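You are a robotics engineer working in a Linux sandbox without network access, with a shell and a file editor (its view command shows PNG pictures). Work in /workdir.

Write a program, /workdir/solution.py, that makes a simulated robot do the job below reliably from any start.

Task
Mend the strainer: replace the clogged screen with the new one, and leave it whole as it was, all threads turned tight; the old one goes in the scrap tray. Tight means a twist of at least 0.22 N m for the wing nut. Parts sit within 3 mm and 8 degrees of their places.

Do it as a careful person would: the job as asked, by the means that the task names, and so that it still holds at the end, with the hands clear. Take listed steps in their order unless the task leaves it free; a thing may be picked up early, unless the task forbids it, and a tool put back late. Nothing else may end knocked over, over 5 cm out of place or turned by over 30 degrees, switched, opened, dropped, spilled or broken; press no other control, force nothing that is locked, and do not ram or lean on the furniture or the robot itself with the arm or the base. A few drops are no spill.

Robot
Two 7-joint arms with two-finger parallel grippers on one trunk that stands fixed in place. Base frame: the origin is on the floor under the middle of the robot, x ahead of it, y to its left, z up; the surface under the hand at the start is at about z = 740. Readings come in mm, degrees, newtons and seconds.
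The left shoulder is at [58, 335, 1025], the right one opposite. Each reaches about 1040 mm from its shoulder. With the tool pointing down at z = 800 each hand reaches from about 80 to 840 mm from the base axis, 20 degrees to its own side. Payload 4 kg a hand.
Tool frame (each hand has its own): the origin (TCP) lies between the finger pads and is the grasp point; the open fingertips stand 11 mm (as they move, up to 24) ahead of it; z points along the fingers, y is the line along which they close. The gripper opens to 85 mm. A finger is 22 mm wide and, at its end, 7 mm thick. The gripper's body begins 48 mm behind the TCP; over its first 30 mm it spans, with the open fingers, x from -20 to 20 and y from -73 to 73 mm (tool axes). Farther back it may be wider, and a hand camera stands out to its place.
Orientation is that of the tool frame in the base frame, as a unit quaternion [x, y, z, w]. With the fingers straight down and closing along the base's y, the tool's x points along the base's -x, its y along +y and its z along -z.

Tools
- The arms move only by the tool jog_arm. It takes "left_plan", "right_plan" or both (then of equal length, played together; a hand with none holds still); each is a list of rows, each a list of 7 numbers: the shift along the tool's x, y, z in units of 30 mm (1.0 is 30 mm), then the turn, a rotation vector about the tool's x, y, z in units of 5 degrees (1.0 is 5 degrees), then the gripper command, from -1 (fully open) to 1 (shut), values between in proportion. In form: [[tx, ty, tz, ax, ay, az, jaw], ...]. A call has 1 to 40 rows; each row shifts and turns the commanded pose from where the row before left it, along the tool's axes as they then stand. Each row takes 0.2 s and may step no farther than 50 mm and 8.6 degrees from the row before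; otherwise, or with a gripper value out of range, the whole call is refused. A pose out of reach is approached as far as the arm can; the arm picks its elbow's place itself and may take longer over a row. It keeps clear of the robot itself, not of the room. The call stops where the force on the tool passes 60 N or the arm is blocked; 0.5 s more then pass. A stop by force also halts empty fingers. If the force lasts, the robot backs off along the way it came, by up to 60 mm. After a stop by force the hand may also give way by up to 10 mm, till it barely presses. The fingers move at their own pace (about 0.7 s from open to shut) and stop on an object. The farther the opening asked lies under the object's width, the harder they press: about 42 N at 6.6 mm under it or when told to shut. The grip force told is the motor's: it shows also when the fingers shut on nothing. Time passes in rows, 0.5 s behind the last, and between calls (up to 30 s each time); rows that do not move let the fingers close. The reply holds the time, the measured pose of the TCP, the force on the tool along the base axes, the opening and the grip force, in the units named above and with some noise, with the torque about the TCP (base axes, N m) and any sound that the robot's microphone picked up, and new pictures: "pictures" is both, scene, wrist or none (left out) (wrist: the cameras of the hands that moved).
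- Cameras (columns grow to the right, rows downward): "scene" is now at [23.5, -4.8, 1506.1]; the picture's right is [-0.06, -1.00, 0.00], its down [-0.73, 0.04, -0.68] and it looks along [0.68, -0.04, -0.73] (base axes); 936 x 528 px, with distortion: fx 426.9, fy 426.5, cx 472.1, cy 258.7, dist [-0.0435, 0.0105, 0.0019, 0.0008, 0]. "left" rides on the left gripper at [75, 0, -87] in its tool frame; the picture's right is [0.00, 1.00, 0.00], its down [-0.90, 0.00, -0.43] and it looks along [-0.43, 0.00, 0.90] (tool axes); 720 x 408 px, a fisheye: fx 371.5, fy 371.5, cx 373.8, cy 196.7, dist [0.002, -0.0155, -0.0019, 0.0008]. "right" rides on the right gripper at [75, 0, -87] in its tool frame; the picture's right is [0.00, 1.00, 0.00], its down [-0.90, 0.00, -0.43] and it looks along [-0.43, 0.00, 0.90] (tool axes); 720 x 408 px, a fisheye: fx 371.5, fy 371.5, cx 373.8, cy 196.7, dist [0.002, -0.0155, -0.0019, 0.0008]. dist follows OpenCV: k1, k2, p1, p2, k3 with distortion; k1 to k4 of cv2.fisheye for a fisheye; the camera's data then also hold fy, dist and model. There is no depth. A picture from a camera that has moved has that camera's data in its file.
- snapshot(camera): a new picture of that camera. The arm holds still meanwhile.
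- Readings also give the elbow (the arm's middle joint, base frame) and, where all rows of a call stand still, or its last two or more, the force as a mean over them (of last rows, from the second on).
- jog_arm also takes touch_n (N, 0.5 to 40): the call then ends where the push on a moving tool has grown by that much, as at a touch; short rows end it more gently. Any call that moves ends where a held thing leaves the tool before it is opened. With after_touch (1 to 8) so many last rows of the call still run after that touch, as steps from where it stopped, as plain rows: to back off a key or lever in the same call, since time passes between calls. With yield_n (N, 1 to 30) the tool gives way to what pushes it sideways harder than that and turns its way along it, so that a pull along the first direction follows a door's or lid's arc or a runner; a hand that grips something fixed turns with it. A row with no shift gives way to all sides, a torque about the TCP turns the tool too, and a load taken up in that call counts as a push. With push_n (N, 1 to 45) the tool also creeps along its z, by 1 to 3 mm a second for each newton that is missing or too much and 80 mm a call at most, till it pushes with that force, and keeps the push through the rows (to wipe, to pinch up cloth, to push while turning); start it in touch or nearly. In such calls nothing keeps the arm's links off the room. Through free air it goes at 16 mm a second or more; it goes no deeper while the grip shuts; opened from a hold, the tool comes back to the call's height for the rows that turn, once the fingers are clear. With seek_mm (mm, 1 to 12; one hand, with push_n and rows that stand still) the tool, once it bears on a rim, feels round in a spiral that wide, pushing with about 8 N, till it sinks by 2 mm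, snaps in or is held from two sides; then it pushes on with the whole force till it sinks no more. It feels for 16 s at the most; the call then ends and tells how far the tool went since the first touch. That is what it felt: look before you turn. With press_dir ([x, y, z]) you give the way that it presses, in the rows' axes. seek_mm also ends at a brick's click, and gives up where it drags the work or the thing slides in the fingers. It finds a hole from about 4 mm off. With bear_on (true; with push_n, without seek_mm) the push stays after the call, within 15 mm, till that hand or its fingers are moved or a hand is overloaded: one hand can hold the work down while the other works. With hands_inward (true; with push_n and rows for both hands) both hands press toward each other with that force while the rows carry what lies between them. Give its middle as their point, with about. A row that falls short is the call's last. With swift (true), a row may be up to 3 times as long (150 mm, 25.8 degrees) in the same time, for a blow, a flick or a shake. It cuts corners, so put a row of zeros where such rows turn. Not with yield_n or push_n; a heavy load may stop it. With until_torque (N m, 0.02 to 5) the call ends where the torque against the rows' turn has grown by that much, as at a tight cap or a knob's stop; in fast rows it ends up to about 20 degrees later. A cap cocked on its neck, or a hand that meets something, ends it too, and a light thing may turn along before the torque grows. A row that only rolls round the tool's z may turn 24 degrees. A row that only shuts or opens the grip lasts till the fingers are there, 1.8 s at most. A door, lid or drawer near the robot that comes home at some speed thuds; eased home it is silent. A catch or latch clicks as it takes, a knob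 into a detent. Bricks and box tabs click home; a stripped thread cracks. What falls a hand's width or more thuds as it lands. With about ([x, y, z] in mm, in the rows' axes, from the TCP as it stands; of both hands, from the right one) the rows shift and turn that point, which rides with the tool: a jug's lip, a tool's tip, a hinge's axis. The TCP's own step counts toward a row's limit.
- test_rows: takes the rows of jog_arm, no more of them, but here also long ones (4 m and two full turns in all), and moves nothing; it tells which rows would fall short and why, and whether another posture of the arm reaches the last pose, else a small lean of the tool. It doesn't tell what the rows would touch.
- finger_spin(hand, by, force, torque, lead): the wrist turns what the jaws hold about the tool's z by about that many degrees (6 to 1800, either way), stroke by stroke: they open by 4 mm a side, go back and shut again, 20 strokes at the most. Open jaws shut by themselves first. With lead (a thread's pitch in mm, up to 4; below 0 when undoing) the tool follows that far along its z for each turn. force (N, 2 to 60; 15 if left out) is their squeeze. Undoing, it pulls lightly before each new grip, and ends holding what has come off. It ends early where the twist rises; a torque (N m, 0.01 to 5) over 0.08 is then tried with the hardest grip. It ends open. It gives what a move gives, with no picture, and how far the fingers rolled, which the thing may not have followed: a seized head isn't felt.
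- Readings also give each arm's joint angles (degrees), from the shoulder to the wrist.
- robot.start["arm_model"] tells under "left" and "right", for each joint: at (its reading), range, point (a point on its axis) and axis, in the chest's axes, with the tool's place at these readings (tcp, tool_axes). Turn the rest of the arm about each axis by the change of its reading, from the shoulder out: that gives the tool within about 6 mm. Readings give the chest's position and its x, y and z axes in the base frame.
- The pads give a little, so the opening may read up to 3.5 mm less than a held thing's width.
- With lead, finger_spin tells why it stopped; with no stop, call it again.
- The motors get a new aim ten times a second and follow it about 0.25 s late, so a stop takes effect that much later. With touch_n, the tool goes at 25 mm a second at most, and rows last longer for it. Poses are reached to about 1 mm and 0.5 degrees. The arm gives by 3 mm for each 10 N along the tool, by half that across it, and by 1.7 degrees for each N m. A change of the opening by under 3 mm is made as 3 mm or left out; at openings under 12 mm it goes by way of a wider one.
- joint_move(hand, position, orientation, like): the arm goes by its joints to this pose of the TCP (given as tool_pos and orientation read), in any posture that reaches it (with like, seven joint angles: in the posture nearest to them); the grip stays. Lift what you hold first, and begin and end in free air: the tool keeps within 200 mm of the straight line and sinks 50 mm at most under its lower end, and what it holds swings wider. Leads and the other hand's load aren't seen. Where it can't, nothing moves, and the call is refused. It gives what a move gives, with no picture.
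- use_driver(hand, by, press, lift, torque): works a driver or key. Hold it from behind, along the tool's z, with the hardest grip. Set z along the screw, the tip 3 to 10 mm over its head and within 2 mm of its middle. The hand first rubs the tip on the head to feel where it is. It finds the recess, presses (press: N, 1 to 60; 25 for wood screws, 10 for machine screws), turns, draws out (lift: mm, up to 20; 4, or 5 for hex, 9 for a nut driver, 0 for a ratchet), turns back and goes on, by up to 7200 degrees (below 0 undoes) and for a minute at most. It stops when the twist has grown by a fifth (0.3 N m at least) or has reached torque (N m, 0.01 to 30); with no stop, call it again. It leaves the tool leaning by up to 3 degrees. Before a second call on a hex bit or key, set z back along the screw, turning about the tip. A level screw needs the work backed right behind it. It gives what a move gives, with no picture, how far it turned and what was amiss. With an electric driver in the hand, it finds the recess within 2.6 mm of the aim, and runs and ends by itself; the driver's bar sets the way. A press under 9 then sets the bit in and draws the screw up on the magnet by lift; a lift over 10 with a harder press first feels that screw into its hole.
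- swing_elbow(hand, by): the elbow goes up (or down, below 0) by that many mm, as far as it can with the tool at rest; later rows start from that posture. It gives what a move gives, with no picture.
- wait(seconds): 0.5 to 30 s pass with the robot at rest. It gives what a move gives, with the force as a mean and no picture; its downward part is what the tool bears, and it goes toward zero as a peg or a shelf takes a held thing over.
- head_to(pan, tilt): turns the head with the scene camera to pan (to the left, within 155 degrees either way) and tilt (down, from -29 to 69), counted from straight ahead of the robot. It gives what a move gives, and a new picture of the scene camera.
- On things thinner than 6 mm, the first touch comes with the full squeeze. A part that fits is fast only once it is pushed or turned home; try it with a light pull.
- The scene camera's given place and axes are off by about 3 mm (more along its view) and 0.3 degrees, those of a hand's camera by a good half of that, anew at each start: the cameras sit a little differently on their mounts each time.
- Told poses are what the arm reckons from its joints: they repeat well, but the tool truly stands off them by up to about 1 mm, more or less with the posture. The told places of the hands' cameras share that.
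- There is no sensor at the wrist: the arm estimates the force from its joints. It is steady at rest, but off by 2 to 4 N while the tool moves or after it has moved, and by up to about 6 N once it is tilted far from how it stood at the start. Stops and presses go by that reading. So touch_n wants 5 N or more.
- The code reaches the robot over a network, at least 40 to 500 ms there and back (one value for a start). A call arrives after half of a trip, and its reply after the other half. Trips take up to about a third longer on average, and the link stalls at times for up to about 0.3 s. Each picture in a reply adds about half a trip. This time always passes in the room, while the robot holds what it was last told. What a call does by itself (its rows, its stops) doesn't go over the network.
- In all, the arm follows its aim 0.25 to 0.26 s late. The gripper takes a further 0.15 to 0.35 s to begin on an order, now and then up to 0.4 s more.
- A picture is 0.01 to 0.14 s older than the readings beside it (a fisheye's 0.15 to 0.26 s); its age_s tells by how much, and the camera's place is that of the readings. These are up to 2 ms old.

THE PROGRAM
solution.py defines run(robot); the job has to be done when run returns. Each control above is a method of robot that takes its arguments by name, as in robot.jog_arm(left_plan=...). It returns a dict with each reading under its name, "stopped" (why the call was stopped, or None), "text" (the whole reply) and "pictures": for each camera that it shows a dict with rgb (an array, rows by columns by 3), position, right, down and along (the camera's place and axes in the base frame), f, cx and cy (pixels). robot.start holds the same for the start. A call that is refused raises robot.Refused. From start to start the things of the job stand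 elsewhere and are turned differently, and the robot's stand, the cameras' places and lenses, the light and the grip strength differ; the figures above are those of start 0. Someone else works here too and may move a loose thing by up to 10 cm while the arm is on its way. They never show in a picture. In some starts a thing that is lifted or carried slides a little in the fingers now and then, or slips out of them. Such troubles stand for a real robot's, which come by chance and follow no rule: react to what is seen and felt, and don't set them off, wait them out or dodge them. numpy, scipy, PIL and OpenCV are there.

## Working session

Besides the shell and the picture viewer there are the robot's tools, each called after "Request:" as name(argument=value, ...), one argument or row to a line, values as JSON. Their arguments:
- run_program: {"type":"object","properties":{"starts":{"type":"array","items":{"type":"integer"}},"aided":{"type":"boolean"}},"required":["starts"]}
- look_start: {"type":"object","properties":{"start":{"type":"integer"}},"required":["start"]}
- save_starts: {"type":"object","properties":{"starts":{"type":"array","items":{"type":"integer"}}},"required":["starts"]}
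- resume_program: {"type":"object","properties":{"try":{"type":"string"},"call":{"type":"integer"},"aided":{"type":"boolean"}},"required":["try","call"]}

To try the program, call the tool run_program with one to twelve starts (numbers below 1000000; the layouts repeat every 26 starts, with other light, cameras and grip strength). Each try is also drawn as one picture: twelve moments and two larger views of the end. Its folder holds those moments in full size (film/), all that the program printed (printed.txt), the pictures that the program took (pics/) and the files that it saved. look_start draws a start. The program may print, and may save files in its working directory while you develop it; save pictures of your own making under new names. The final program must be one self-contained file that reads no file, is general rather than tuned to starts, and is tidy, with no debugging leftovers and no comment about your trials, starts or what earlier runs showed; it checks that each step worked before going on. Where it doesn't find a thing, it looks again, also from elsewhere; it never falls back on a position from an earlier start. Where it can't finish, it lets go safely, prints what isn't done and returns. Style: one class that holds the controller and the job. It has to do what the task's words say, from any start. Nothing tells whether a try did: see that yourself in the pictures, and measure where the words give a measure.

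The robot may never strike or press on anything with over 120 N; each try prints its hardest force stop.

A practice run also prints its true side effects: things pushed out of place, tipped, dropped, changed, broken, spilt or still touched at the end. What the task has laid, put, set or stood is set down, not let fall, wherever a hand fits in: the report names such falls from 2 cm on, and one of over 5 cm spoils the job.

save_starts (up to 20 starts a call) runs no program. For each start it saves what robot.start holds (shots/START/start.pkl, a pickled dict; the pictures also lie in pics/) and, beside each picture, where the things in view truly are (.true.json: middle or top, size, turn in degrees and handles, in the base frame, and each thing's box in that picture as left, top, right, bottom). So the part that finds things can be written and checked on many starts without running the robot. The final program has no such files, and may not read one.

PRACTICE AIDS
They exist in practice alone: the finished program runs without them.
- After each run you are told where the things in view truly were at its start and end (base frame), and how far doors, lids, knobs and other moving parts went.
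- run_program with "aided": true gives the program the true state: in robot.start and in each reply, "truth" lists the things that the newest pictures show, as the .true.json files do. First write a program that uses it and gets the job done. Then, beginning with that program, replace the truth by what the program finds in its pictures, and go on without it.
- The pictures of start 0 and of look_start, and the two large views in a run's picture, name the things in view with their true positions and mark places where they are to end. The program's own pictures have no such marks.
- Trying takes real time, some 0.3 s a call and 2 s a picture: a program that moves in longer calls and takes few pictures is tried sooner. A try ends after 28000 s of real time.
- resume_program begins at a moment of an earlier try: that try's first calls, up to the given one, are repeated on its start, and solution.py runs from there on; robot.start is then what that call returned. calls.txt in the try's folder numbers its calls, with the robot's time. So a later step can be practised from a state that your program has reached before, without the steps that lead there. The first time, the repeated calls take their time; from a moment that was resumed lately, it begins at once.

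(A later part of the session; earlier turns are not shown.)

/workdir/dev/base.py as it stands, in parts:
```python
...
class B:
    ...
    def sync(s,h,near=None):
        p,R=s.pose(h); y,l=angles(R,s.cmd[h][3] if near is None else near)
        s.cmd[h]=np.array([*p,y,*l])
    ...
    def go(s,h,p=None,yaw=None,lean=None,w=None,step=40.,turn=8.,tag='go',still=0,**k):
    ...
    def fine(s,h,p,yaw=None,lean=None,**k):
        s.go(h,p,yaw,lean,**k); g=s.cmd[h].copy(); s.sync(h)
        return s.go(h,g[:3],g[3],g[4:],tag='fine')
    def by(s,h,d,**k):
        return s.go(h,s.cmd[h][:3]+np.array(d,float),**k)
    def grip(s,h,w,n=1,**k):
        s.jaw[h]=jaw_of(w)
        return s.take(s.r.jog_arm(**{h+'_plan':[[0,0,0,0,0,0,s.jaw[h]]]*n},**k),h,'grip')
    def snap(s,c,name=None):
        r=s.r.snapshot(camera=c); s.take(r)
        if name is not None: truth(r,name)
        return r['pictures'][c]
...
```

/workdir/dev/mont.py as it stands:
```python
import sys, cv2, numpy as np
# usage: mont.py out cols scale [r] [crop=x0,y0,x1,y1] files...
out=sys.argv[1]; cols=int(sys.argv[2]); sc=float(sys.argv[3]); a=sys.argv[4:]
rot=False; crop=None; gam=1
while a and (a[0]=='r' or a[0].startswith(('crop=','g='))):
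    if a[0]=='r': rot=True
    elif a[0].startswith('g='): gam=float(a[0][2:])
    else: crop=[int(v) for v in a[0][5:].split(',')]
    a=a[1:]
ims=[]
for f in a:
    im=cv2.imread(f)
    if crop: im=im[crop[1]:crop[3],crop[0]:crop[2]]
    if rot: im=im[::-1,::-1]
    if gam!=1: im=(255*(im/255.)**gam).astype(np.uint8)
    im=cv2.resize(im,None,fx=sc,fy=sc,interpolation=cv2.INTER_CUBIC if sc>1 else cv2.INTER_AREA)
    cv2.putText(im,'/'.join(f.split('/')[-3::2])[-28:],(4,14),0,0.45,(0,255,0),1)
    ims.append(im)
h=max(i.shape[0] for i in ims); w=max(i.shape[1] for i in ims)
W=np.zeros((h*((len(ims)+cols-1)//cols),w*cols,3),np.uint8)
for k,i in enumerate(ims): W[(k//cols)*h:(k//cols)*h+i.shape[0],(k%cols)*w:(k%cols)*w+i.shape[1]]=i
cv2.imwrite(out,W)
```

```bash
cd /workdir; R=runs/010_start2; cut -c1-125 $R/printed.txt | sed 's/T=\[[^]]*\] //' | head -48; tail -1 $R/calls.txt;  python3 dev/mont.py pics/b.png 4 1.5 r crop=215,80,535,400 $(ls $R/pics/*{left,right}.png | sort | tail -13 | head -12);  python3 dev/mont.py pics/a.png 1 3 r crop=215,80,535,330 $(ls $R/pics/*{left,right}.png | sort | tail -1)
```

```text
[go] t=372.4 l p=[ 399.5  100.4 1000.6] y=90.5 l=[  0.  -20.3] F=[0.3, 1.3, -3.6] w=53.9 gf=33.3 J=[33, 
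[go] t=373.9 l p=[399.8 101.1 860.2] y=90.5 l=[  0.  -20.3] F=[1.1, 0.2, -4.9] w=53.9 gf=32.3 J=[27, 25,
[fine] t=374.8 l p=[400.6  99.3 859.7] y=90.5 l=[  0.  -20.3] F=[0.6, -0.8, -4.8] w=53.9 gf=32.6 J=[27,
[go] t=378.1 l p=[400.6  99.6 840.4] y=90.5 l=[ -0.2 -20.3] F=[0.4, 1.6, -2.7] w=53.9 gf=32.7 J=[26, 27
[grip] t=379.6 l p=[400.6  98.5 840.6] y=90.5 l=[ -0.2 -20.3] F=[-0.1, 1.4, -0.1] w=85.0 gf=0.0 J=[26, 
[go] t=380.7 l p=[399.9  99.5 920.5] y=90.5 l=[  0.  -20.3] F=[-0.6, -0.3, -1.0] w=85.0 gf=0.0 J=[30, 18,
      T strainer housing [401.0, 97.0, 795.0] [146.0, 54.0, 110.0] yaw -90.0 tilt 0 [740.0, 850.0]
[go] t=383.8 l p=[ 399.6  328.7 1049. ] y=89.9 l=[ 0.4 -0.2] F=[-1.1, 1.3, 0.1] w=85.0 gf=0.1 J=[21, 4
[go] t=386.4 r p=[629.2 -10.1 939.8] y=-45.0 l=[0.1 0.2] F=[0.9, -0.1, 0.8] w=54.9 gf=0.1 J=[12, 66, -
[fine] t=387.3 r p=[630.7 -10.5 940.2] y=-45.0 l=[ 0.1 -0.1] F=[2.1, -0.1, 1.0] w=54.9 gf=0.0 J=[13, 66,
      T screen gasket [630.0, -10.0, 871.0] [39.0, 39.0, 9.0] yaw -90.0 tilt 0 [867.0, 876.0]
[go] t=388.6 r p=[630.1 -10.7 892.5] y=-45.0 l=[ 0.1 -0.3] F=[1.0, -0.4, 0.6] w=54.9 gf=0.2 J=[11, 69, -7
[fine] t=389.6 r p=[630.1  -9.9 890.6] y=-45.0 l=[0.1 0.2] F=[0.3, 0.5, 0.1] w=54.9 gf=0.1 J=[10, 69, -
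[grip] t=391.1 r p=[629.9  -9.8 891.4] y=-45.0 l=[0.1 0.3] F=[0.0, 0.9, 0.3] w=37.4 gf=3.0 J=[10, 69, 
      T screen gasket [630.0, -10.0, 872.0] [39.0, 39.0, 9.0] yaw -90.0 tilt 0 [867.0, 876.0]
[go] t=393.0 r p=[629.8 -10.  897.5] y=-45.0 l=[0.1 0.3] F=[0.9, 0.0, -0.8] w=37.4 gf=2.0 J=[10, 69, -7
      T screen gasket [630.0, -10.0, 878.0] [39.0, 39.0, 9.0] yaw -90.0 tilt 0 [873.0, 882.0]
[go] t=395.3 r p=[630. -10. 917.] y=-45.0 l=[0.1 0.3] F=[2.0, 0.7, 0.6] w=37.4 gf=2.8 J=[11, 67, -73, 
      T screen gasket [630.0, -11.0, 897.0] [39.0, 39.0, 9.0] yaw -90.0 tilt 0 [893.0, 902.0]
[go] t=396.5 r p=[630.5 -10.7 956.6] y=-45.0 l=[-0.   0.3] F=[0.8, -0.8, -0.6] w=37.4 gf=2.2 J=[14, 65
[go] t=398.8 r p=[ 530.8 -128.8  948.8] y=-45.0 l=[-0.   0.3] F=[0.8, -0.3, 0.0] w=37.4 gf=2.5 J=[-12, 
[go] t=400.6 r p=[ 530.1 -128.9  773.9] y=-45.0 l=[-0.   0.3] F=[0.0, 0.4, -0.1] w=37.4 gf=2.4 J=[-11,
      T screen gasket [531.0, -129.0, 754.0] [39.0, 39.0, 9.0] yaw -90.0 tilt 0 [750.0, 759.0]
[go] t=403.3 r p=[ 530.6 -128.1  763.2] y=-45.0 l=[-0.   0.3] F=[0.5, 0.1, 1.7] w=37.4 gf=1.9 J=[-11, 7
[grip] t=405.3 r p=[ 529.9 -129.4  762.7] y=-45.0 l=[-0.   0.3] F=[1.0, -0.7, 0.3] w=55.6 gf=0.1 J=[-11,
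[go] t=406.3 r p=[ 529.9 -129.3  813.1] y=-45.0 l=[-0.   0.3] F=[0.1, -0.7, -0.1] w=55.6 gf=0.0 J=[-12, 
      T screen gasket [531.0, -129.0, 744.0] [39.0, 39.0, 9.0] yaw -90.0 tilt 0 [740.0, 749.0]
[go] t=408.2 r p=[ 529.8 -128.2  943.1] y=-45.0 l=[-0.   0.3] F=[0.5, 0.1, 1.2] w=55.6 gf=0.0 J=[-12, 
[go] t=409.7 r p=[629.5 -10.8 939.1] y=-45.0 l=[-0.4 -0.3] F=[1.2, -0.7, -0.1] w=55.6 gf=0.1 J=[13, 66, 
[fine] t=410.8 r p=[629.   -9.8 940.9] y=-45.0 l=[0.4 0.2] F=[0.2, 0.4, 1.5] w=55.6 gf=0.0 J=[12, 66, -7
[go] t=412.2 r p=[630.  -10.5 872.5] y=-45.2 l=[0.6 0.1] F=[1.5, 0.6, 2.1] w=55.6 gf=0.1 J=[10, 69, -71
[fine] t=413.0 r p=[630.3  -9.5 871.8] y=-45.0 l=[-0.   0.3] F=[0.5, 0.9, 0.7] w=55.6 gf=0.1 J=[10, 70
[grip] t=415.1 r p=[630.2  -9.5 871.5] y=-45.0 l=[-0.   0.3] F=[0.2, 0.8, 0.5] w=38.5 gf=32.9 J=[10, 7
[go] t=416.7 r p=[630.1  -9.4 877.8] y=-45.0 l=[-0.   0.3] F=[0.5, 0.5, -0.1] w=38.5 gf=33.2 J=[10, 70
      T clogged screen [630.0, -10.0, 842.0] [39.0, 39.0, 87.0] yaw -90.0 tilt 0 [798.0, 885.0]
[go] t=419.7 r p=[630.2 -10.  907.7] y=-45.0 l=[-0.   0.3] F=[1.2, 0.6, -0.1] w=38.5 gf=32.7 J=[11, 68,
      T clogged screen [630.0, -10.0, 871.0] [39.0, 39.0, 87.0] yaw -90.0 tilt 0 [828.0, 915.0]
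[go] t=421.8 r p=[570.9  -9.2 908.1] y=-45.0 l=[-0.   0.3] F=[1.8, 1.1, -0.2] w=38.5 gf=32.5 J=[6, 64, -
[go] t=424.0 r p=[ 571.5 -270.   900.5] y=-44.9 l=[-0.4  0.3] F=[0.8, 1.1, -0.1] w=38.5 gf=32.8 J=[-28
[go] t=425.2 r p=[ 681.  -269.3  869.1] y=-44.9 l=[-0.5  0.1] F=[0.3, 0.6, 0.2] w=38.5 gf=32.9 J=[-17, 
[fine] t=426.1 r p=[ 680.2 -270.1  871. ] y=-44.9 l=[0.3 0.1] F=[0.3, -0.4, -0.4] w=38.5 gf=32.8 J=[-18,
[go] t=429.7 r p=[ 680.5 -270.1  823.3] y=-44.9 l=[0.2 0.2] F=[0.9, 1.1, 2.0] w=38.5 gf=32.7 J=[-18, 7
[grip] t=431.7 r p=[ 680.5 -270.2  823.4] y=-44.9 l=[0.2 0.2] F=[0.9, 1.1, 1.5] w=55.6 gf=0.0 J=[-18, 7
[go] t=432.8 r p=[ 679.8 -269.9  883.7] y=-44.8 l=[0.1 0.3] F=[0.8, 0.1, 0.4] w=55.6 gf=0.0 J=[-17, 68,
      T clogged screen [680.0, -271.0, 787.0] [39.0, 39.0, 87.0] yaw -90.0 tilt 0 [744.0, 831.0]
[go] t=435.7 r p=[ 647.1 -121.1  902.2] y=-7.0 l=[ 25.1 -13.9] F=[0.0, -8.1, -2.8] w=53.9 gf=0.1 J=[-1,
     ['stops so far: 1']
      T new screen [509.0, 27.0, 783.0] [39.0, 39.0, 87.0] yaw -159.0 tilt 0 [740.0, 827.0]
264 435.9 s snapshot
```

View /workdir/pics/b.png

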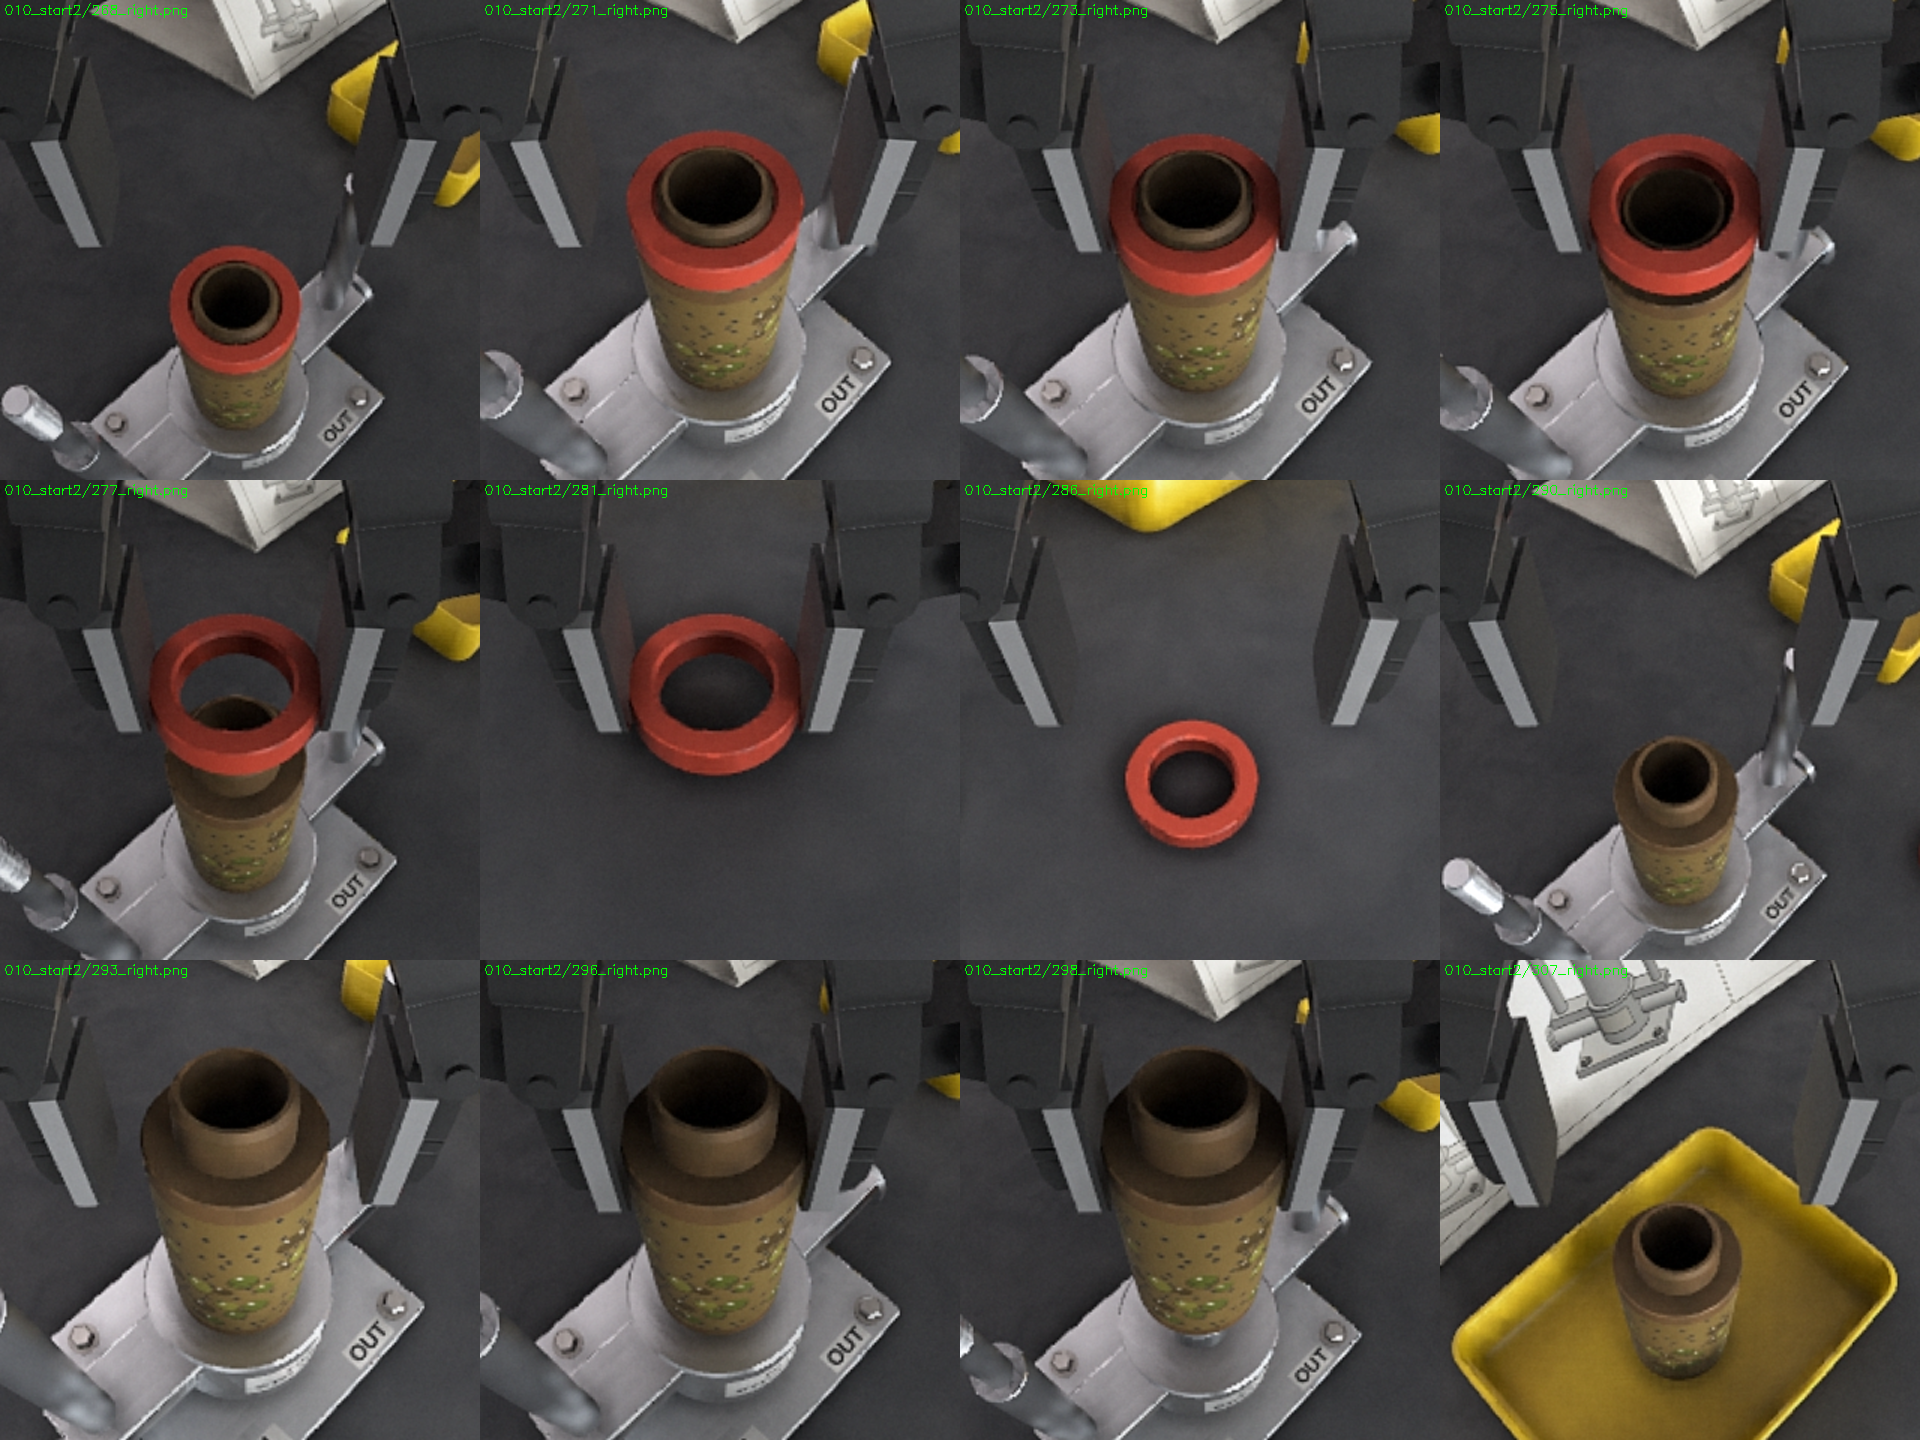

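View /workdir/pics/a.png

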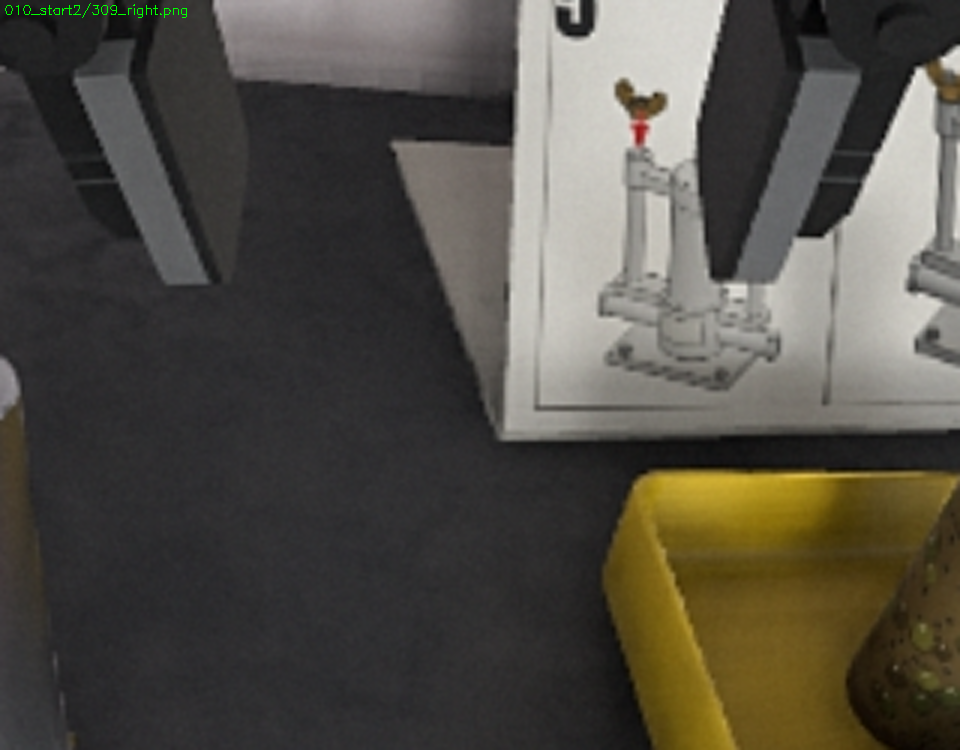

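```bash
cd /workdir; cat > dev/e6.py <<'EOF'
def run(robot):
    b=B(robot); h='right'
    b.cmd['left'][3]=90; b.sync('left'); b.cmd['right'][3]=-45; b.sync('right')
    b.by(h,[-60,0,100])
    b.fine(h,[630,-10,960],-45,(0,0))
    b.fine(h,[630,-10,890]); b.snap(h)
    b.go(h,[630,-10,960])
    b.go(h,[509,27,940],w=60); b.snap(h)
    b.fine(h,[509,27,880]); b.snap(h)
    b.fine(h,[509,27,820]); b.snap(h)
    b.grip(h,0)
    b.by(h,[0,0,90]); b.snap(h,'new')
    b.fine(h,[632,-10,905]); b.snap(h,'new')
    b.by(h,[0,0,-40],step=2,touch_n=5); b.snap(h,'new')
    b.grip(h,55)
    b.by(h,[0,0,70]); b.snap(h,'new')
    b.go(h,[530,-130,950])
    b.fine(h,[531,-129,764])
    b.grip(h,37)
    b.go(h,[530,-130,950])
    b.fine(h,[630,-10,915]); b.snap(h,'gasket')
    b.by(h,[0,0,-24],step=2,touch_n=5); b.snap(h,'gasket')
    b.grip(h,55)
    b.by(h,[0,0,70]); b.snap(h,'gasket')
    b.go(h,[420,-300,1000])
    h='left'
    b.go(h,[400,100,950],90,(0,-20),w=85); b.snap(h)
    b.fine(h,[401,97,838])
    b.grip(h,0)
    b.by(h,[0,0,170]); b.snap(h,'hous')
    b.fine(h,[630,-10,995]); b.snap(h,'hous')
    b.by(h,[0,0,-50],step=4,touch_n=8); b.snap(h,'hous')
    b.by(h,[0,0,-65],step=4,touch_n=8); b.snap(h,'hous')
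    b.grip(h,85)
    b.by(h,[0,0,90]); b.snap(h,'hous')
EOF
cat dev/base.py dev/e6.py > solution.py
```

```text
(no output)
```

Request:
resume_program(
  try="runs/010_start2",
  call=262,
  aided=true,
)

```text
start 2: the program ran to its end; ended at 502 s after 57 calls; force stops 0; side effects: none; picture: runs/011_start2/film.png
truly, at the start (base frame, mm): new screen middle [509.0, 27.0, 783.0], turned -159.0 degrees; strainer housing middle [630.0, -10.0, 847.0], turned -90.0 degrees; wing nut middle [630.0, 52.0, 914.0], turned -90.0 degrees; wing nut middle [630.0, -72.0, 914.0], turned -90.0 degrees; scrap tray top [680.0, -270.0, 744.0], turned -90.0 degrees
truly, at the end (base frame, mm): new screen middle [630.0, -9.0, 836.0], turned -160.0 degrees; strainer housing middle [630.0, -7.0, 891.0], turned -91.0 degrees; wing nut middle [449.0, 250.0, 752.0], turned -14.0 degrees; wing nut middle [449.0, -201.0, 752.0], turned -4.0 degrees; clogged screen middle [680.0, -270.0, 787.0], turned -90.0 degrees; scrap tray top [680.0, -270.0, 744.0], turned -90.0 degrees; scrap tray middle [680.0, -270.0, 757.0], turned -90.0 degrees
-69, 34, 59, 100, 86] 
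      T screen gasket [630.0, -10.0, 871.0] [39.0, 39.0, 9.0] yaw -90.0 tilt 0 [867.0, 876.0]
[go] t=480.1 r p=[ 419.5 -298.1 1001.1] y=-45.5 l=[-0.2 -0.2] F=[1.2, 0.7, 1.0] T=[-0.24, 0.24, 0.1] w=55.6 gf=0.1 J=[-48, 45, -97, 102, 45, 86, 78] 
[go] t=482.3 l p=[400.1 100.  949.8] y=89.9 l=[ -0.2 -19.9] F=[1.3, 2.1, -0.1] T=[0.02, 0.33, -0.05] w=85.0 gf=0.1 J=[28, 15, 10, 111, -28, 50, 89] 
[go] t=483.8 l p=[401.2  97.7 837.6] y=89.9 l=[ -0.2 -19.9] F=[1.2, 0.9, 0.9] T=[0.06, 0.27, -0.12] w=85.0 gf=0.0 J=[24, 28, 5, 120, -42, 32, 107] 
[fine] t=484.6 l p=[400.9  96.4 837.8] y=89.9 l=[ -0. -20.] F=[1.0, 0.7, 1.0] T=[0.17, 0.28, -0.06] w=85.0 gf=0.0 J=[24, 28, 5, 120, -42, 32, 106] 
[grip] t=486.4 l p=[401.   96.4 838. ] y=89.9 l=[ -0.  -19.9] F=[1.9, 0.7, 1.4] T=[0.11, 0.32, -0.08] w=53.5 gf=31.8 J=[24, 28, 5, 120, -42, 32, 106] 
[go] t=488.1 l p=[ 399.6   97.3 1008.3] y=89.9 l=[ -0.2 -19.9] F=[0.7, 0.8, -4.7] T=[-0.04, 0.2, -0.09] w=53.5 gf=33.2 J=[29, 10, 11, 105, -24, 59, 82] 
      T strainer housing [400.0, 101.0, 965.0] [146.0, 54.0, 110.0] yaw -91.0 tilt 0 [910.0, 1021.0]
[go] t=491.1 l p=[629.4  -9.9 995.5] y=89.9 l=[ -0. -20.] F=[-1.3, 1.2, -4.2] T=[-0.28, -0.16, 0.19] w=53.5 gf=33.0 J=[27, 46, 13, 49, -28, 79, 75] 
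[fine] t=492.2 l p=[629.5 -10.1 996. ] y=89.9 l=[ -0. -20.] F=[-1.2, 1.6, -4.0] T=[-0.3, -0.19, 0.19] w=53.5 gf=32.6 J=[27, 46, 13, 49, -28, 79, 75] 
      T strainer housing [630.0, -7.0, 953.0] [146.0, 54.0, 110.0] yaw -91.0 tilt 0 [898.0, 1008.0]
[go] t=495.7 l p=[630.1  -9.7 945.5] y=89.9 l=[ -0. -20.] F=[1.8, 0.5, -3.5] T=[0.03, 0.23, 0.01] w=53.5 gf=32.7 J=[27, 47, 12, 56, -29, 72, 78] 
      T strainer housing [630.0, -6.0, 903.0] [146.0, 54.0, 110.0] yaw -91.0 tilt 0 [847.0, 959.0]
[go] t=497.9 l p=[630.4 -10.6 934.1] y=89.9 l=[ -0.1 -20. ] F=[0.1, 1.2, -1.1] T=[0.13, 0.13, -0.07] w=53.5 gf=33.0 J=[27, 48, 11, 57, -29, 70, 78] stopped in row 6 (left hand): the force on the tool changed by as much as was asked; the c
      T strainer housing [630.0, -7.0, 891.0] [146.0, 54.0, 110.0] yaw -91.0 tilt 0 [836.0, 947.0]
[grip] t=500.4 l p=[630.6  -9.8 932.9] y=89.9 l=[ -0.1 -20. ] F=[-0.5, 0.7, 0.8] T=[0.02, 0.08, -0.1] w=85.0 gf=0.0 J=[27, 48, 11, 57, -29, 70, 79] 
[go] t=501.6 l p=[ 629.9   -9.6 1022.9] y=89.9 l=[ -0.1 -20. ] F=[-0.7, -0.4, -0.8] T=[0.13, -0.07, 0.23] w=85.0 gf=0.2 J=[26, 45, 11, 45, -27, 83, 72] 
      T strainer housing [630.0, -7.0, 891.0] [146.0, 54.0, 110.0] yaw -91.0 tilt 0 [836.0, 947.0]
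```

```bash
cd /workdir; R=runs/011_start2; cut -c1-175 $R/printed.txt | sed 's/T=\[[^]]*\] //; s/J=\[[^]]*\] //' | grep -B1 '      T' | grep -v '^--'; tail -1 $R/calls.txt;  python3 dev/mont.py pics/b.png 4 1.2 r crop=215,20,535,400 $(ls $R/pics/*{left,right}.png | sort | tail -17 | sed -n '1,3p;6,7p;9,10p;12p;14,17p')
```

```text
[go] t=449.0 r p=[509.6  26.7 911. ] y=-44.8 l=[-0.  -0.1] F=[0.3, 0.4, -0.4] w=38.8 gf=32.2 
      T new screen [509.0, 27.0, 873.0] [39.0, 39.0, 87.0] yaw -159.0 tilt 0 [830.0, 917.0]
[fine] t=451.6 r p=[632.5 -10.1 905.1] y=-45.3 l=[ 0.5 -0.1] F=[0.5, 0.8, -0.5] w=38.8 gf=32.7 
      T new screen [632.0, -10.0, 867.0] [39.0, 39.0, 87.0] yaw -159.0 tilt 0 [824.0, 911.0]
[go] t=456.1 r p=[631.6 -10.3 873.2] y=-45.3 l=[ 0.1 -0. ] F=[0.1, -0.3, 1.8] w=38.8 gf=32.8 stopped in row 18 (right ha
      T new screen [631.0, -10.0, 836.0] [39.0, 39.0, 87.0] yaw -159.0 tilt 0 [792.0, 879.0]
[go] t=458.8 r p=[632.5 -10.4 943.7] y=-45.2 l=[0.3 0.1] F=[1.2, -0.8, 1.2] w=55.6 gf=0.1 
      T new screen [631.0, -10.0, 835.0] [39.0, 39.0, 87.0] yaw -159.0 tilt 0 [792.0, 879.0]
[fine] t=470.1 r p=[629.3  -9.3 914.2] y=-45.2 l=[-0.2  0.1] F=[0.4, -0.5, 1.2] w=37.4 gf=3.0 
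      T screen gasket [629.0, -9.0, 894.0] [39.0, 39.0, 9.0] yaw -90.0 tilt 1 [890.0, 899.0]
[go] t=473.4 r p=[630.1 -10.1 891.3] y=-45.3 l=[-0.2  0.2] F=[1.6, 0.5, 2.4] w=37.4 gf=2.8 
      T screen gasket [629.0, -10.0, 872.0] [39.0, 39.0, 9.0] yaw -90.0 tilt 0 [867.0, 876.0]
[go] t=476.4 r p=[630.2  -9.4 961. ] y=-45.5 l=[-0.2 -0.2] F=[0.9, 0.2, 0.6] w=55.6 gf=0.0 
      T screen gasket [630.0, -10.0, 871.0] [39.0, 39.0, 9.0] yaw -90.0 tilt 0 [867.0, 876.0]
[go] t=488.1 l p=[ 399.6   97.3 1008.3] y=89.9 l=[ -0.2 -19.9] F=[0.7, 0.8, -4.7] w=53.5 gf=33.2 
      T strainer housing [400.0, 101.0, 965.0] [146.0, 54.0, 110.0] yaw -91.0 tilt 0 [910.0, 1021.0]
[fine] t=492.2 l p=[629.5 -10.1 996. ] y=89.9 l=[ -0. -20.] F=[-1.2, 1.6, -4.0] w=53.5 gf=32.6 
      T strainer housing [630.0, -7.0, 953.0] [146.0, 54.0, 110.0] yaw -91.0 tilt 0 [898.0, 1008.0]
[go] t=495.7 l p=[630.1  -9.7 945.5] y=89.9 l=[ -0. -20.] F=[1.8, 0.5, -3.5] w=53.5 gf=32.7 
      T strainer housing [630.0, -6.0, 903.0] [146.0, 54.0, 110.0] yaw -91.0 tilt 0 [847.0, 959.0]
[go] t=497.9 l p=[630.4 -10.6 934.1] y=89.9 l=[ -0.1 -20. ] F=[0.1, 1.2, -1.1] w=53.5 gf=33.0 stopped in row 6 (left hand
      T strainer housing [630.0, -7.0, 891.0] [146.0, 54.0, 110.0] yaw -91.0 tilt 0 [836.0, 947.0]
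[go] t=501.6 l p=[ 629.9   -9.6 1022.9] y=89.9 l=[ -0.1 -20. ] F=[-0.7, -0.4, -0.8] w=85.0 gf=0.2 
      T strainer housing [630.0, -7.0, 891.0] [146.0, 54.0, 110.0] yaw -91.0 tilt 0 [836.0, 947.0]
319 501.8 s snapshot
```

View /workdir/pics/b.png

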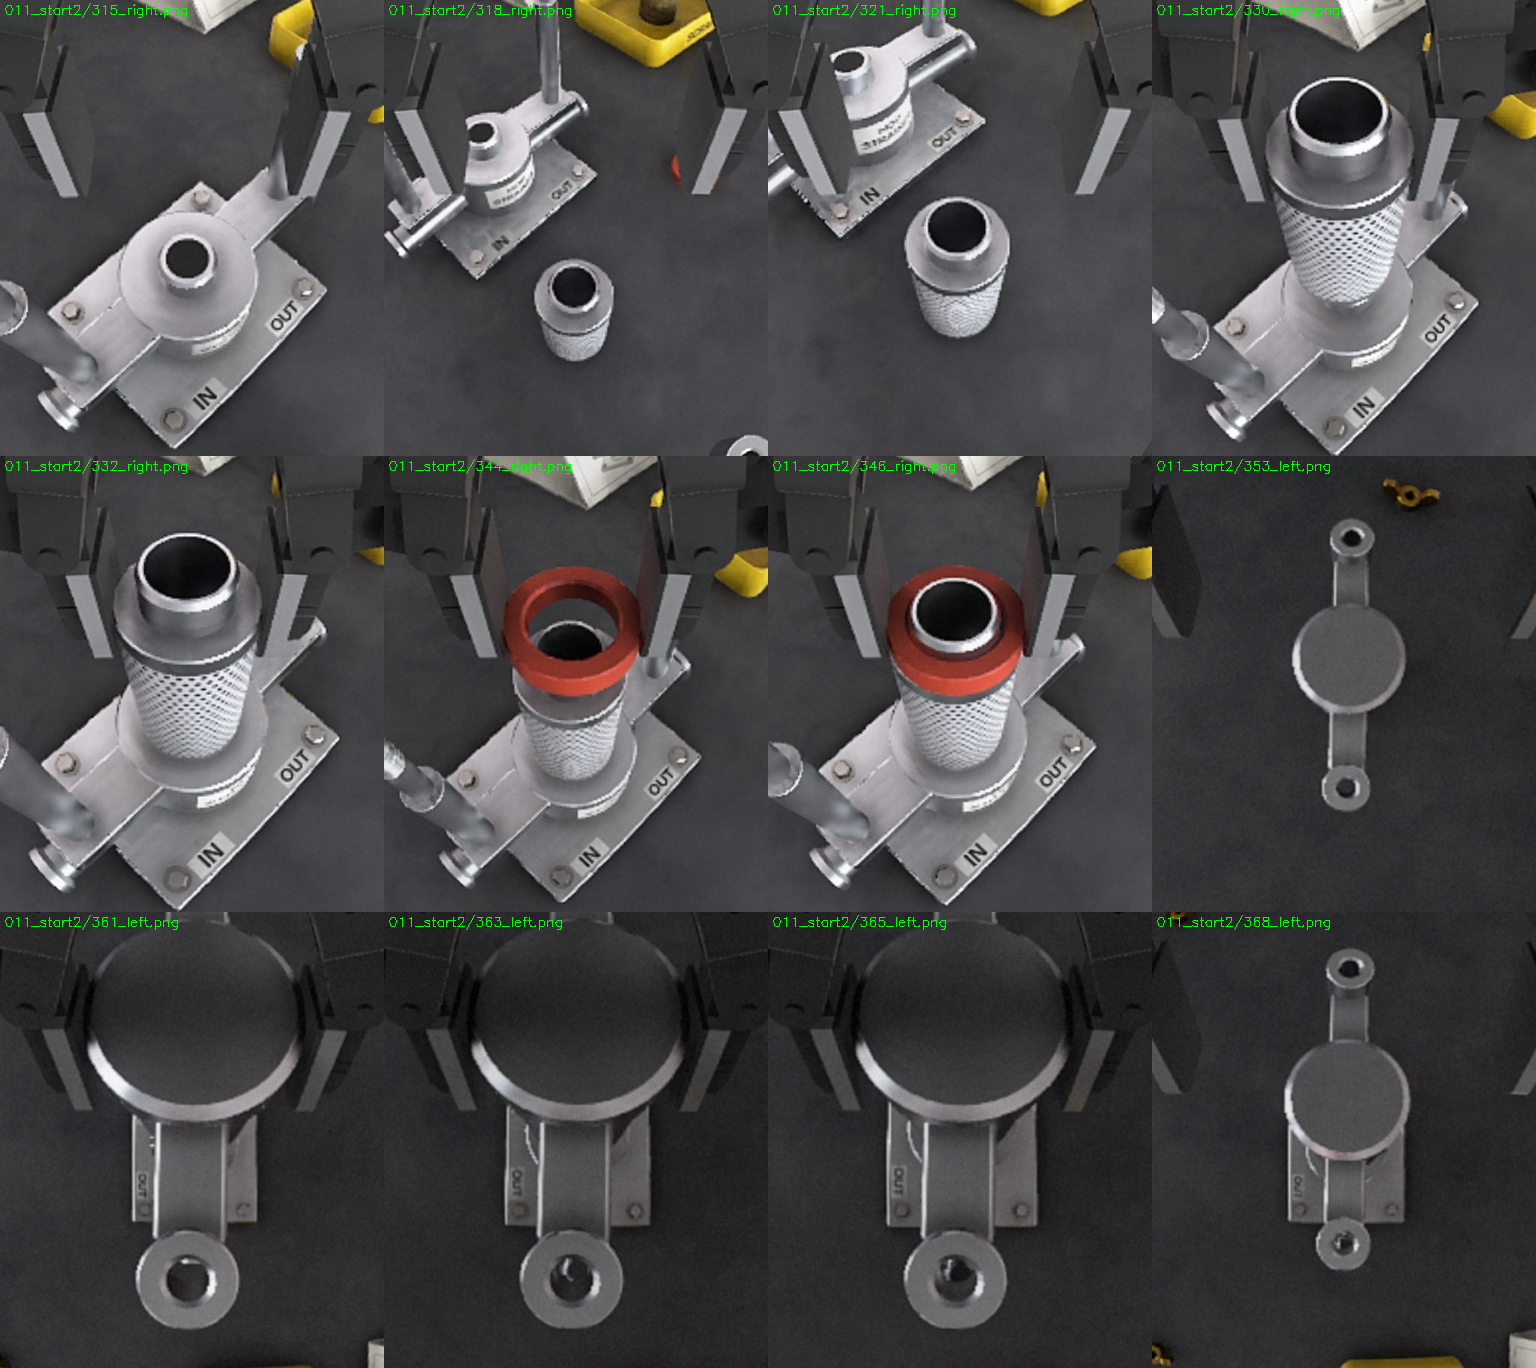

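```bash
cd /workdir; tail -12 runs/011_start2/calls.txt | tr '\n' ';'; cat > dev/e7.py <<'EOF'
def run(robot):
    b=B(robot); h='left'
    b.cmd['left'][3]=90; b.sync('left'); b.cmd['right'][3]=-45; b.sync('right')
    b.fine(h,[630,-13,995],90.5,(0,-20)); b.snap(h,'hous')
    b.by(h,[0,0,-115],step=4,touch_n=8); b.snap(h,'hous')
    b.grip(h,85)
    b.by(h,[0,0,90]); b.snap(h,'hous')
    b.go(h,[450,250,980],166+0,(0,0),w=40)
    b.fine(h,[449,250,767]); b.snap(h,'nut')
    b.grip(h,0)
    b.by(h,[0,0,200])
    b.fine(h,[630,52,960],270); b.snap(h,'nut')
    b.by(h,[0,0,-35],step=2,touch_n=5); b.snap(h,'nut')
    for i in range(16):
        b.by(h,[0,0,-1.5])
        r=b.go(h,yaw=90,until_torque=0.3,tag='turn'); b.snap(h,'nut')
        if r['stopped']: break
        b.grip(h,54)
        b.go(h,yaw=270)
        b.by(h,[0,0,1.5-0.625])
        b.grip(h,0)
    print(r['text'])
EOF
cat dev/base.py dev/e7.py > solution.py
```

```text
308 488.1 s jog_arm;309 488.2 s snapshot;310 491.1 s jog_arm;311 492.2 s jog_arm;312 492.4 s snapshot;313 495.7 s jog_arm;314 495.9 s snapshot;315 497.9 s jog_arm;316 498.1 s snapshot;317 500.4 s jog_arm;318 501.6 s jog_arm;319 501.8 s snapshot;
```

Request:
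resume_program(
  try="runs/011_start2",
  call=312,
  aided=true,
)

```text
start 2: the program ran to its end; ended at 547 s after 36 calls; force stops 0; side effects: strainer nut a is still touched; picture: runs/012_start2/film.png
truly, at the start (base frame, mm): new screen middle [509.0, 27.0, 783.0], turned -159.0 degrees; strainer housing middle [630.0, -10.0, 847.0], turned -90.0 degrees; wing nut middle [630.0, 52.0, 914.0], turned -90.0 degrees; wing nut middle [630.0, -72.0, 914.0], turned -90.0 degrees; scrap tray top [680.0, -270.0, 744.0], turned -90.0 degrees
truly, at the end (base frame, mm): new screen middle [630.0, -10.0, 835.0], turned -160.0 degrees; screen gasket middle [630.0, -10.0, 871.0], turned -90.0 degrees; strainer housing middle [403.0, 99.0, 795.0], turned -91.0 degrees; wing nut middle [630.0, 52.0, 921.0], turned 71.0 degrees; wing nut middle [449.0, -201.0, 752.0], turned -4.0 degrees; clogged screen middle [680.0, -270.0, 787.0], turned -90.0 degrees; scrap tray top [680.0, -270.0, 744.0], turned -90.0 degrees; scrap tray middle [680.0, -270.0, 757.0], turned -90.0 degrees
[2.6, -1.3, 4.0] T=[0.3, -0.21, 0.08] w=18.9 gf=32.5 J=[45, 57, 59, 49, -46, 91, -94] 
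[turn] t=537.3 l p=[630.   52.3 936.3] y=89.7 l=[0.2 0.1] F=[1.7, 0.0, 1.8] T=[0.06, -0.26, 0.04] w=18.9 gf=33.3 J=[8, 59, -56, 47, 46, 89, 43] 
      T wing nut [630.0, 52.0, 921.0] [44.0, 19.0, 24.0] yaw 90.0 tilt 0 [909.0, 933.0]
      T wing nut [449.0, -201.0, 752.0] [44.0, 19.0, 24.0] yaw -4.0 tilt 0 [740.0, 764.0]
[grip] t=539.1 l p=[629.   52.1 934.7] y=89.7 l=[0.1 0.1] F=[0.8, 0.7, -0.8] T=[-0.06, 0.01, 0.14] w=53.9 gf=0.2 J=[8, 59, -56, 47, 46, 89, 43] 
[go] t=542.2 l p=[629.1  51.5 934.8] y=270.0 l=[0.1 0.1] F=[-1.1, 0.4, 0.6] T=[-0.01, -0.14, 0.0] w=53.9 gf=0.0 J=[45, 57, 59, 50, -46, 90, -94] 
[go] t=543.1 l p=[629.3  51.7 936.4] y=269.8 l=[0.1 0.1] F=[-0.9, 0.8, 0.5] T=[-0.11, -0.04, -0.14] w=53.9 gf=0.1 J=[45, 57, 59, 50, -46, 90, -94] 
[grip] t=544.7 l p=[630.   51.7 936.5] y=269.8 l=[0.2 0.1] F=[1.5, 0.1, 0.3] T=[-0.06, -0.06, -0.28] w=18.9 gf=32.1 J=[45, 57, 59, 50, -46, 90, -94] 
[go] t=545.6 l p=[630.   51.7 936.5] y=269.8 l=[0.2 0.1] F=[2.0, 0.1, 2.8] T=[-0.02, -0.04, -0.28] w=18.9 gf=32.8 J=[45, 57, 59, 50, -46, 90, -94] 
[turn] t=546.9 l p=[629.8  51.7 936.4] y=250.9 l=[0.1 0.1] F=[2.4, 0.5, 0.9] T=[-0.06, 0.21, 0.08] w=18.9 gf=32.7 J=[42, 54, 47, 50, -36, 86, -79] stopped in row 2 (left hand): the torque grew by the amount asked; the commanded pose is n
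      T wing nut [630.0, 52.0, 921.0] [44.0, 19.0, 24.0] yaw 71.0 tilt 0 [909.0, 933.0]
      T wing nut [449.0, -201.0, 752.0] [44.0, 19.0, 24.0] yaw -4.0 tilt 0 [740.0, 764.0]
time: 546.9
left_tool_pos: [629.8, 51.7, 936.4]
left_orientation: [0.815, 0.58, 0.001, 0.0]
left_wrist_force: [2.4, 0.5, 0.9]
left_wrist_torque: [-0.06, 0.21, 0.08]
left_grip_width: 18.9
left_gripper_force: 32.7
left_joint angles: [42.6, 54.4, 47.1, 50.0, -36.5, 86.9, -79.3]
left_elbow: [318.9, 102.0, 1266.0]
right_tool_pos: [419.8, -298.0, 1000.8]
right_orientation: [0.387, 0.922, -0.002, -0.001]
right_wrist_force: [0.5, 0.5, 1.2]
right_wrist_torque: [-0.14, 0.16, 0.02]
right_grip_width: 55.6
right_gripper_force: 0.0
right_joint angles: [-48.3, 45.5, -97.5, 102.3, 45.1, 86.9, 78.8]
right_elbow: [247.1, -559.0, 1324.1]
left joints allow a turn about the tool's z of: [280.0, -100.0]
chest position: [-0.1, 0.0, 1024.9]
chest axes: [[1.0, 0.0, 0.0], [0.0, 1.0, 0.0001], [0.0, -0.0001, 1.0]]
head pan, tilt: [-2.9, 49.9]
stopped in row 2 (left hand): the torque grew by the amount asked; the commanded pose is now the measured one
```

```bash
cd /workdir; R=runs/012_start2; cut -c1-215 $R/printed.txt | sed 's/J=\[[^]]*\] //' | grep -v -e '-201.0' | grep -B1 '      T' | grep -v '^--'; tail -1 $R/calls.txt
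```

```text
[fine] t=493.3 l p=[629.9 -13.3 995.8] y=90.1 l=[ -0.1 -19.9] F=[0.6, 0.2, 2.5] T=[0.34, 0.27, -0.03] w=0.0 gf=26.7 
      T strainer housing [403.0, 99.0, 795.0] [146.0, 54.0, 110.0] yaw -91.0 tilt 0 [740.0, 851.0]
[go] t=499.5 l p=[630.2 -12.9 905.2] y=90.2 l=[  0.3 -20. ] F=[1.6, 1.0, 1.6] T=[0.05, 0.4, 0.1] w=0.0 gf=26.2 stopped in row 27 (left hand): the force on the tool changed by as much 
      T strainer housing [403.0, 99.0, 795.0] [146.0, 54.0, 110.0] yaw -91.0 tilt 0 [740.0, 851.0]
[go] t=502.9 l p=[630.6 -12.1 994.9] y=90.2 l=[ -0.1 -19.9] F=[1.2, 0.7, -1.4] T=[-0.08, 0.17, 0.02] w=85.0 gf=0.3 
      T strainer housing [403.0, 99.0, 795.0] [146.0, 54.0, 110.0] yaw -91.0 tilt 0 [740.0, 851.0]
[fine] t=509.1 l p=[449.3 249.8 766.8] y=165.7 l=[-0.  -0.1] F=[-1.1, 1.4, 1.0] T=[-0.08, -0.08, 0.06] w=39.5 gf=0.1 
      T wing nut [449.0, 250.0, 752.0] [44.0, 19.0, 24.0] yaw -14.0 tilt 0 [740.0, 764.0]
[fine] t=516.7 l p=[629.3  51.5 961. ] y=269.8 l=[0.  0.2] F=[-1.2, 1.5, 1.5] T=[-0.22, -0.14, -0.03] w=18.9 gf=32.4 
      T wing nut [630.0, 51.0, 945.0] [44.0, 19.0, 24.0] yaw 90.0 tilt 1 [933.0, 958.0]
[go] t=521.0 l p=[629.9  52.5 937.3] y=270.3 l=[0.1 0.1] F=[-0.1, 0.1, 0.6] T=[0.17, -0.09, 0.05] w=18.9 gf=32.6 stopped in row 17 (left hand): the force on the tool changed by as mu
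      T wing nut [630.0, 52.0, 922.0] [44.0, 19.0, 24.0] yaw 90.0 tilt 0 [910.0, 934.0]
[turn] t=525.8 l p=[630.1  51.7 936.6] y=90.0 l=[0.1 0.2] F=[4.3, -1.1, 2.6] T=[0.33, 0.01, 0.06] w=18.9 gf=33.1 
      T wing nut [630.0, 52.0, 921.0] [44.0, 19.0, 24.0] yaw -90.0 tilt 0 [909.0, 933.0]
[turn] t=537.3 l p=[630.   52.3 936.3] y=89.7 l=[0.2 0.1] F=[1.7, 0.0, 1.8] T=[0.06, -0.26, 0.04] w=18.9 gf=33.3 
      T wing nut [630.0, 52.0, 921.0] [44.0, 19.0, 24.0] yaw 90.0 tilt 0 [909.0, 933.0]
[turn] t=546.9 l p=[629.8  51.7 936.4] y=250.9 l=[0.1 0.1] F=[2.4, 0.5, 0.9] T=[-0.06, 0.21, 0.08] w=18.9 gf=32.7 stopped in row 2 (left hand): the torque grew by the amount asked; t
      T wing nut [630.0, 52.0, 921.0] [44.0, 19.0, 24.0] yaw 71.0 tilt 0 [909.0, 933.0]
348 547.0 s snapshot
```

```bash
cd /workdir; R=runs/012_start2; sed -n '300,316p' $R/calls.txt | tr '\n' ';'; ls $R/film; ls $R/pics | tail -22 | grep png | tr '\n' ' '; head -3 $R/printed.txt | cut -c1-200
```

```text
300 476.4 s jog_arm;301 476.6 s snapshot;302 480.1 s jog_arm;303 482.3 s jog_arm;304 482.4 s snapshot;305 483.8 s jog_arm;306 484.6 s jog_arm;307 486.4 s jog_arm;308 488.0 s jog_arm;309 488.2 s snapshot;310 490.3 s jog_arm;311 491.2 s jog_arm;312 491.4 s snapshot;313 492.4 s jog_arm;314 493.3 s jog_arm;315 493.4 s snapshot;316 499.5 s jog_arm;00_432s.png
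01_432s.png
02_456s.png
03_456s.png
04_480s.png
05_480s.png
06_506s.png
07_506s.png
08_533s.png
09_533s.png
10_547s.png
11_547s.png
362_left.png 365_left.png 367_left.png 370_left.png 375_left.png 380_left.png 382_left.png 385_left.png 393_left.png 400_left.png [go] t=492.4 l p=[629.9 -12.7 994.8] y=90.7 l=[  0.  -19.9] F=[1.9, 0.1, 0.3] T=[0.04, 0.3, -0.08] w=0.0 gf=25.9 J=[26, 46, 11, 49, -27, 79, 73] 
[fine] t=493.3 l p=[629.9 -13.3 995.8] y=90.1 l=[ -0.1 -19.9] F=[0.6, 0.2, 2.5] T=[0.34, 0.27, -0.03] w=0.0 gf=26.7 J=[26, 46, 11, 48, -27, 79, 73] 
      T strainer housing [403.0, 99.0, 795.0] [146.0, 54.0, 110.0] yaw -91.0 tilt 0 [740.0, 851.0]
```

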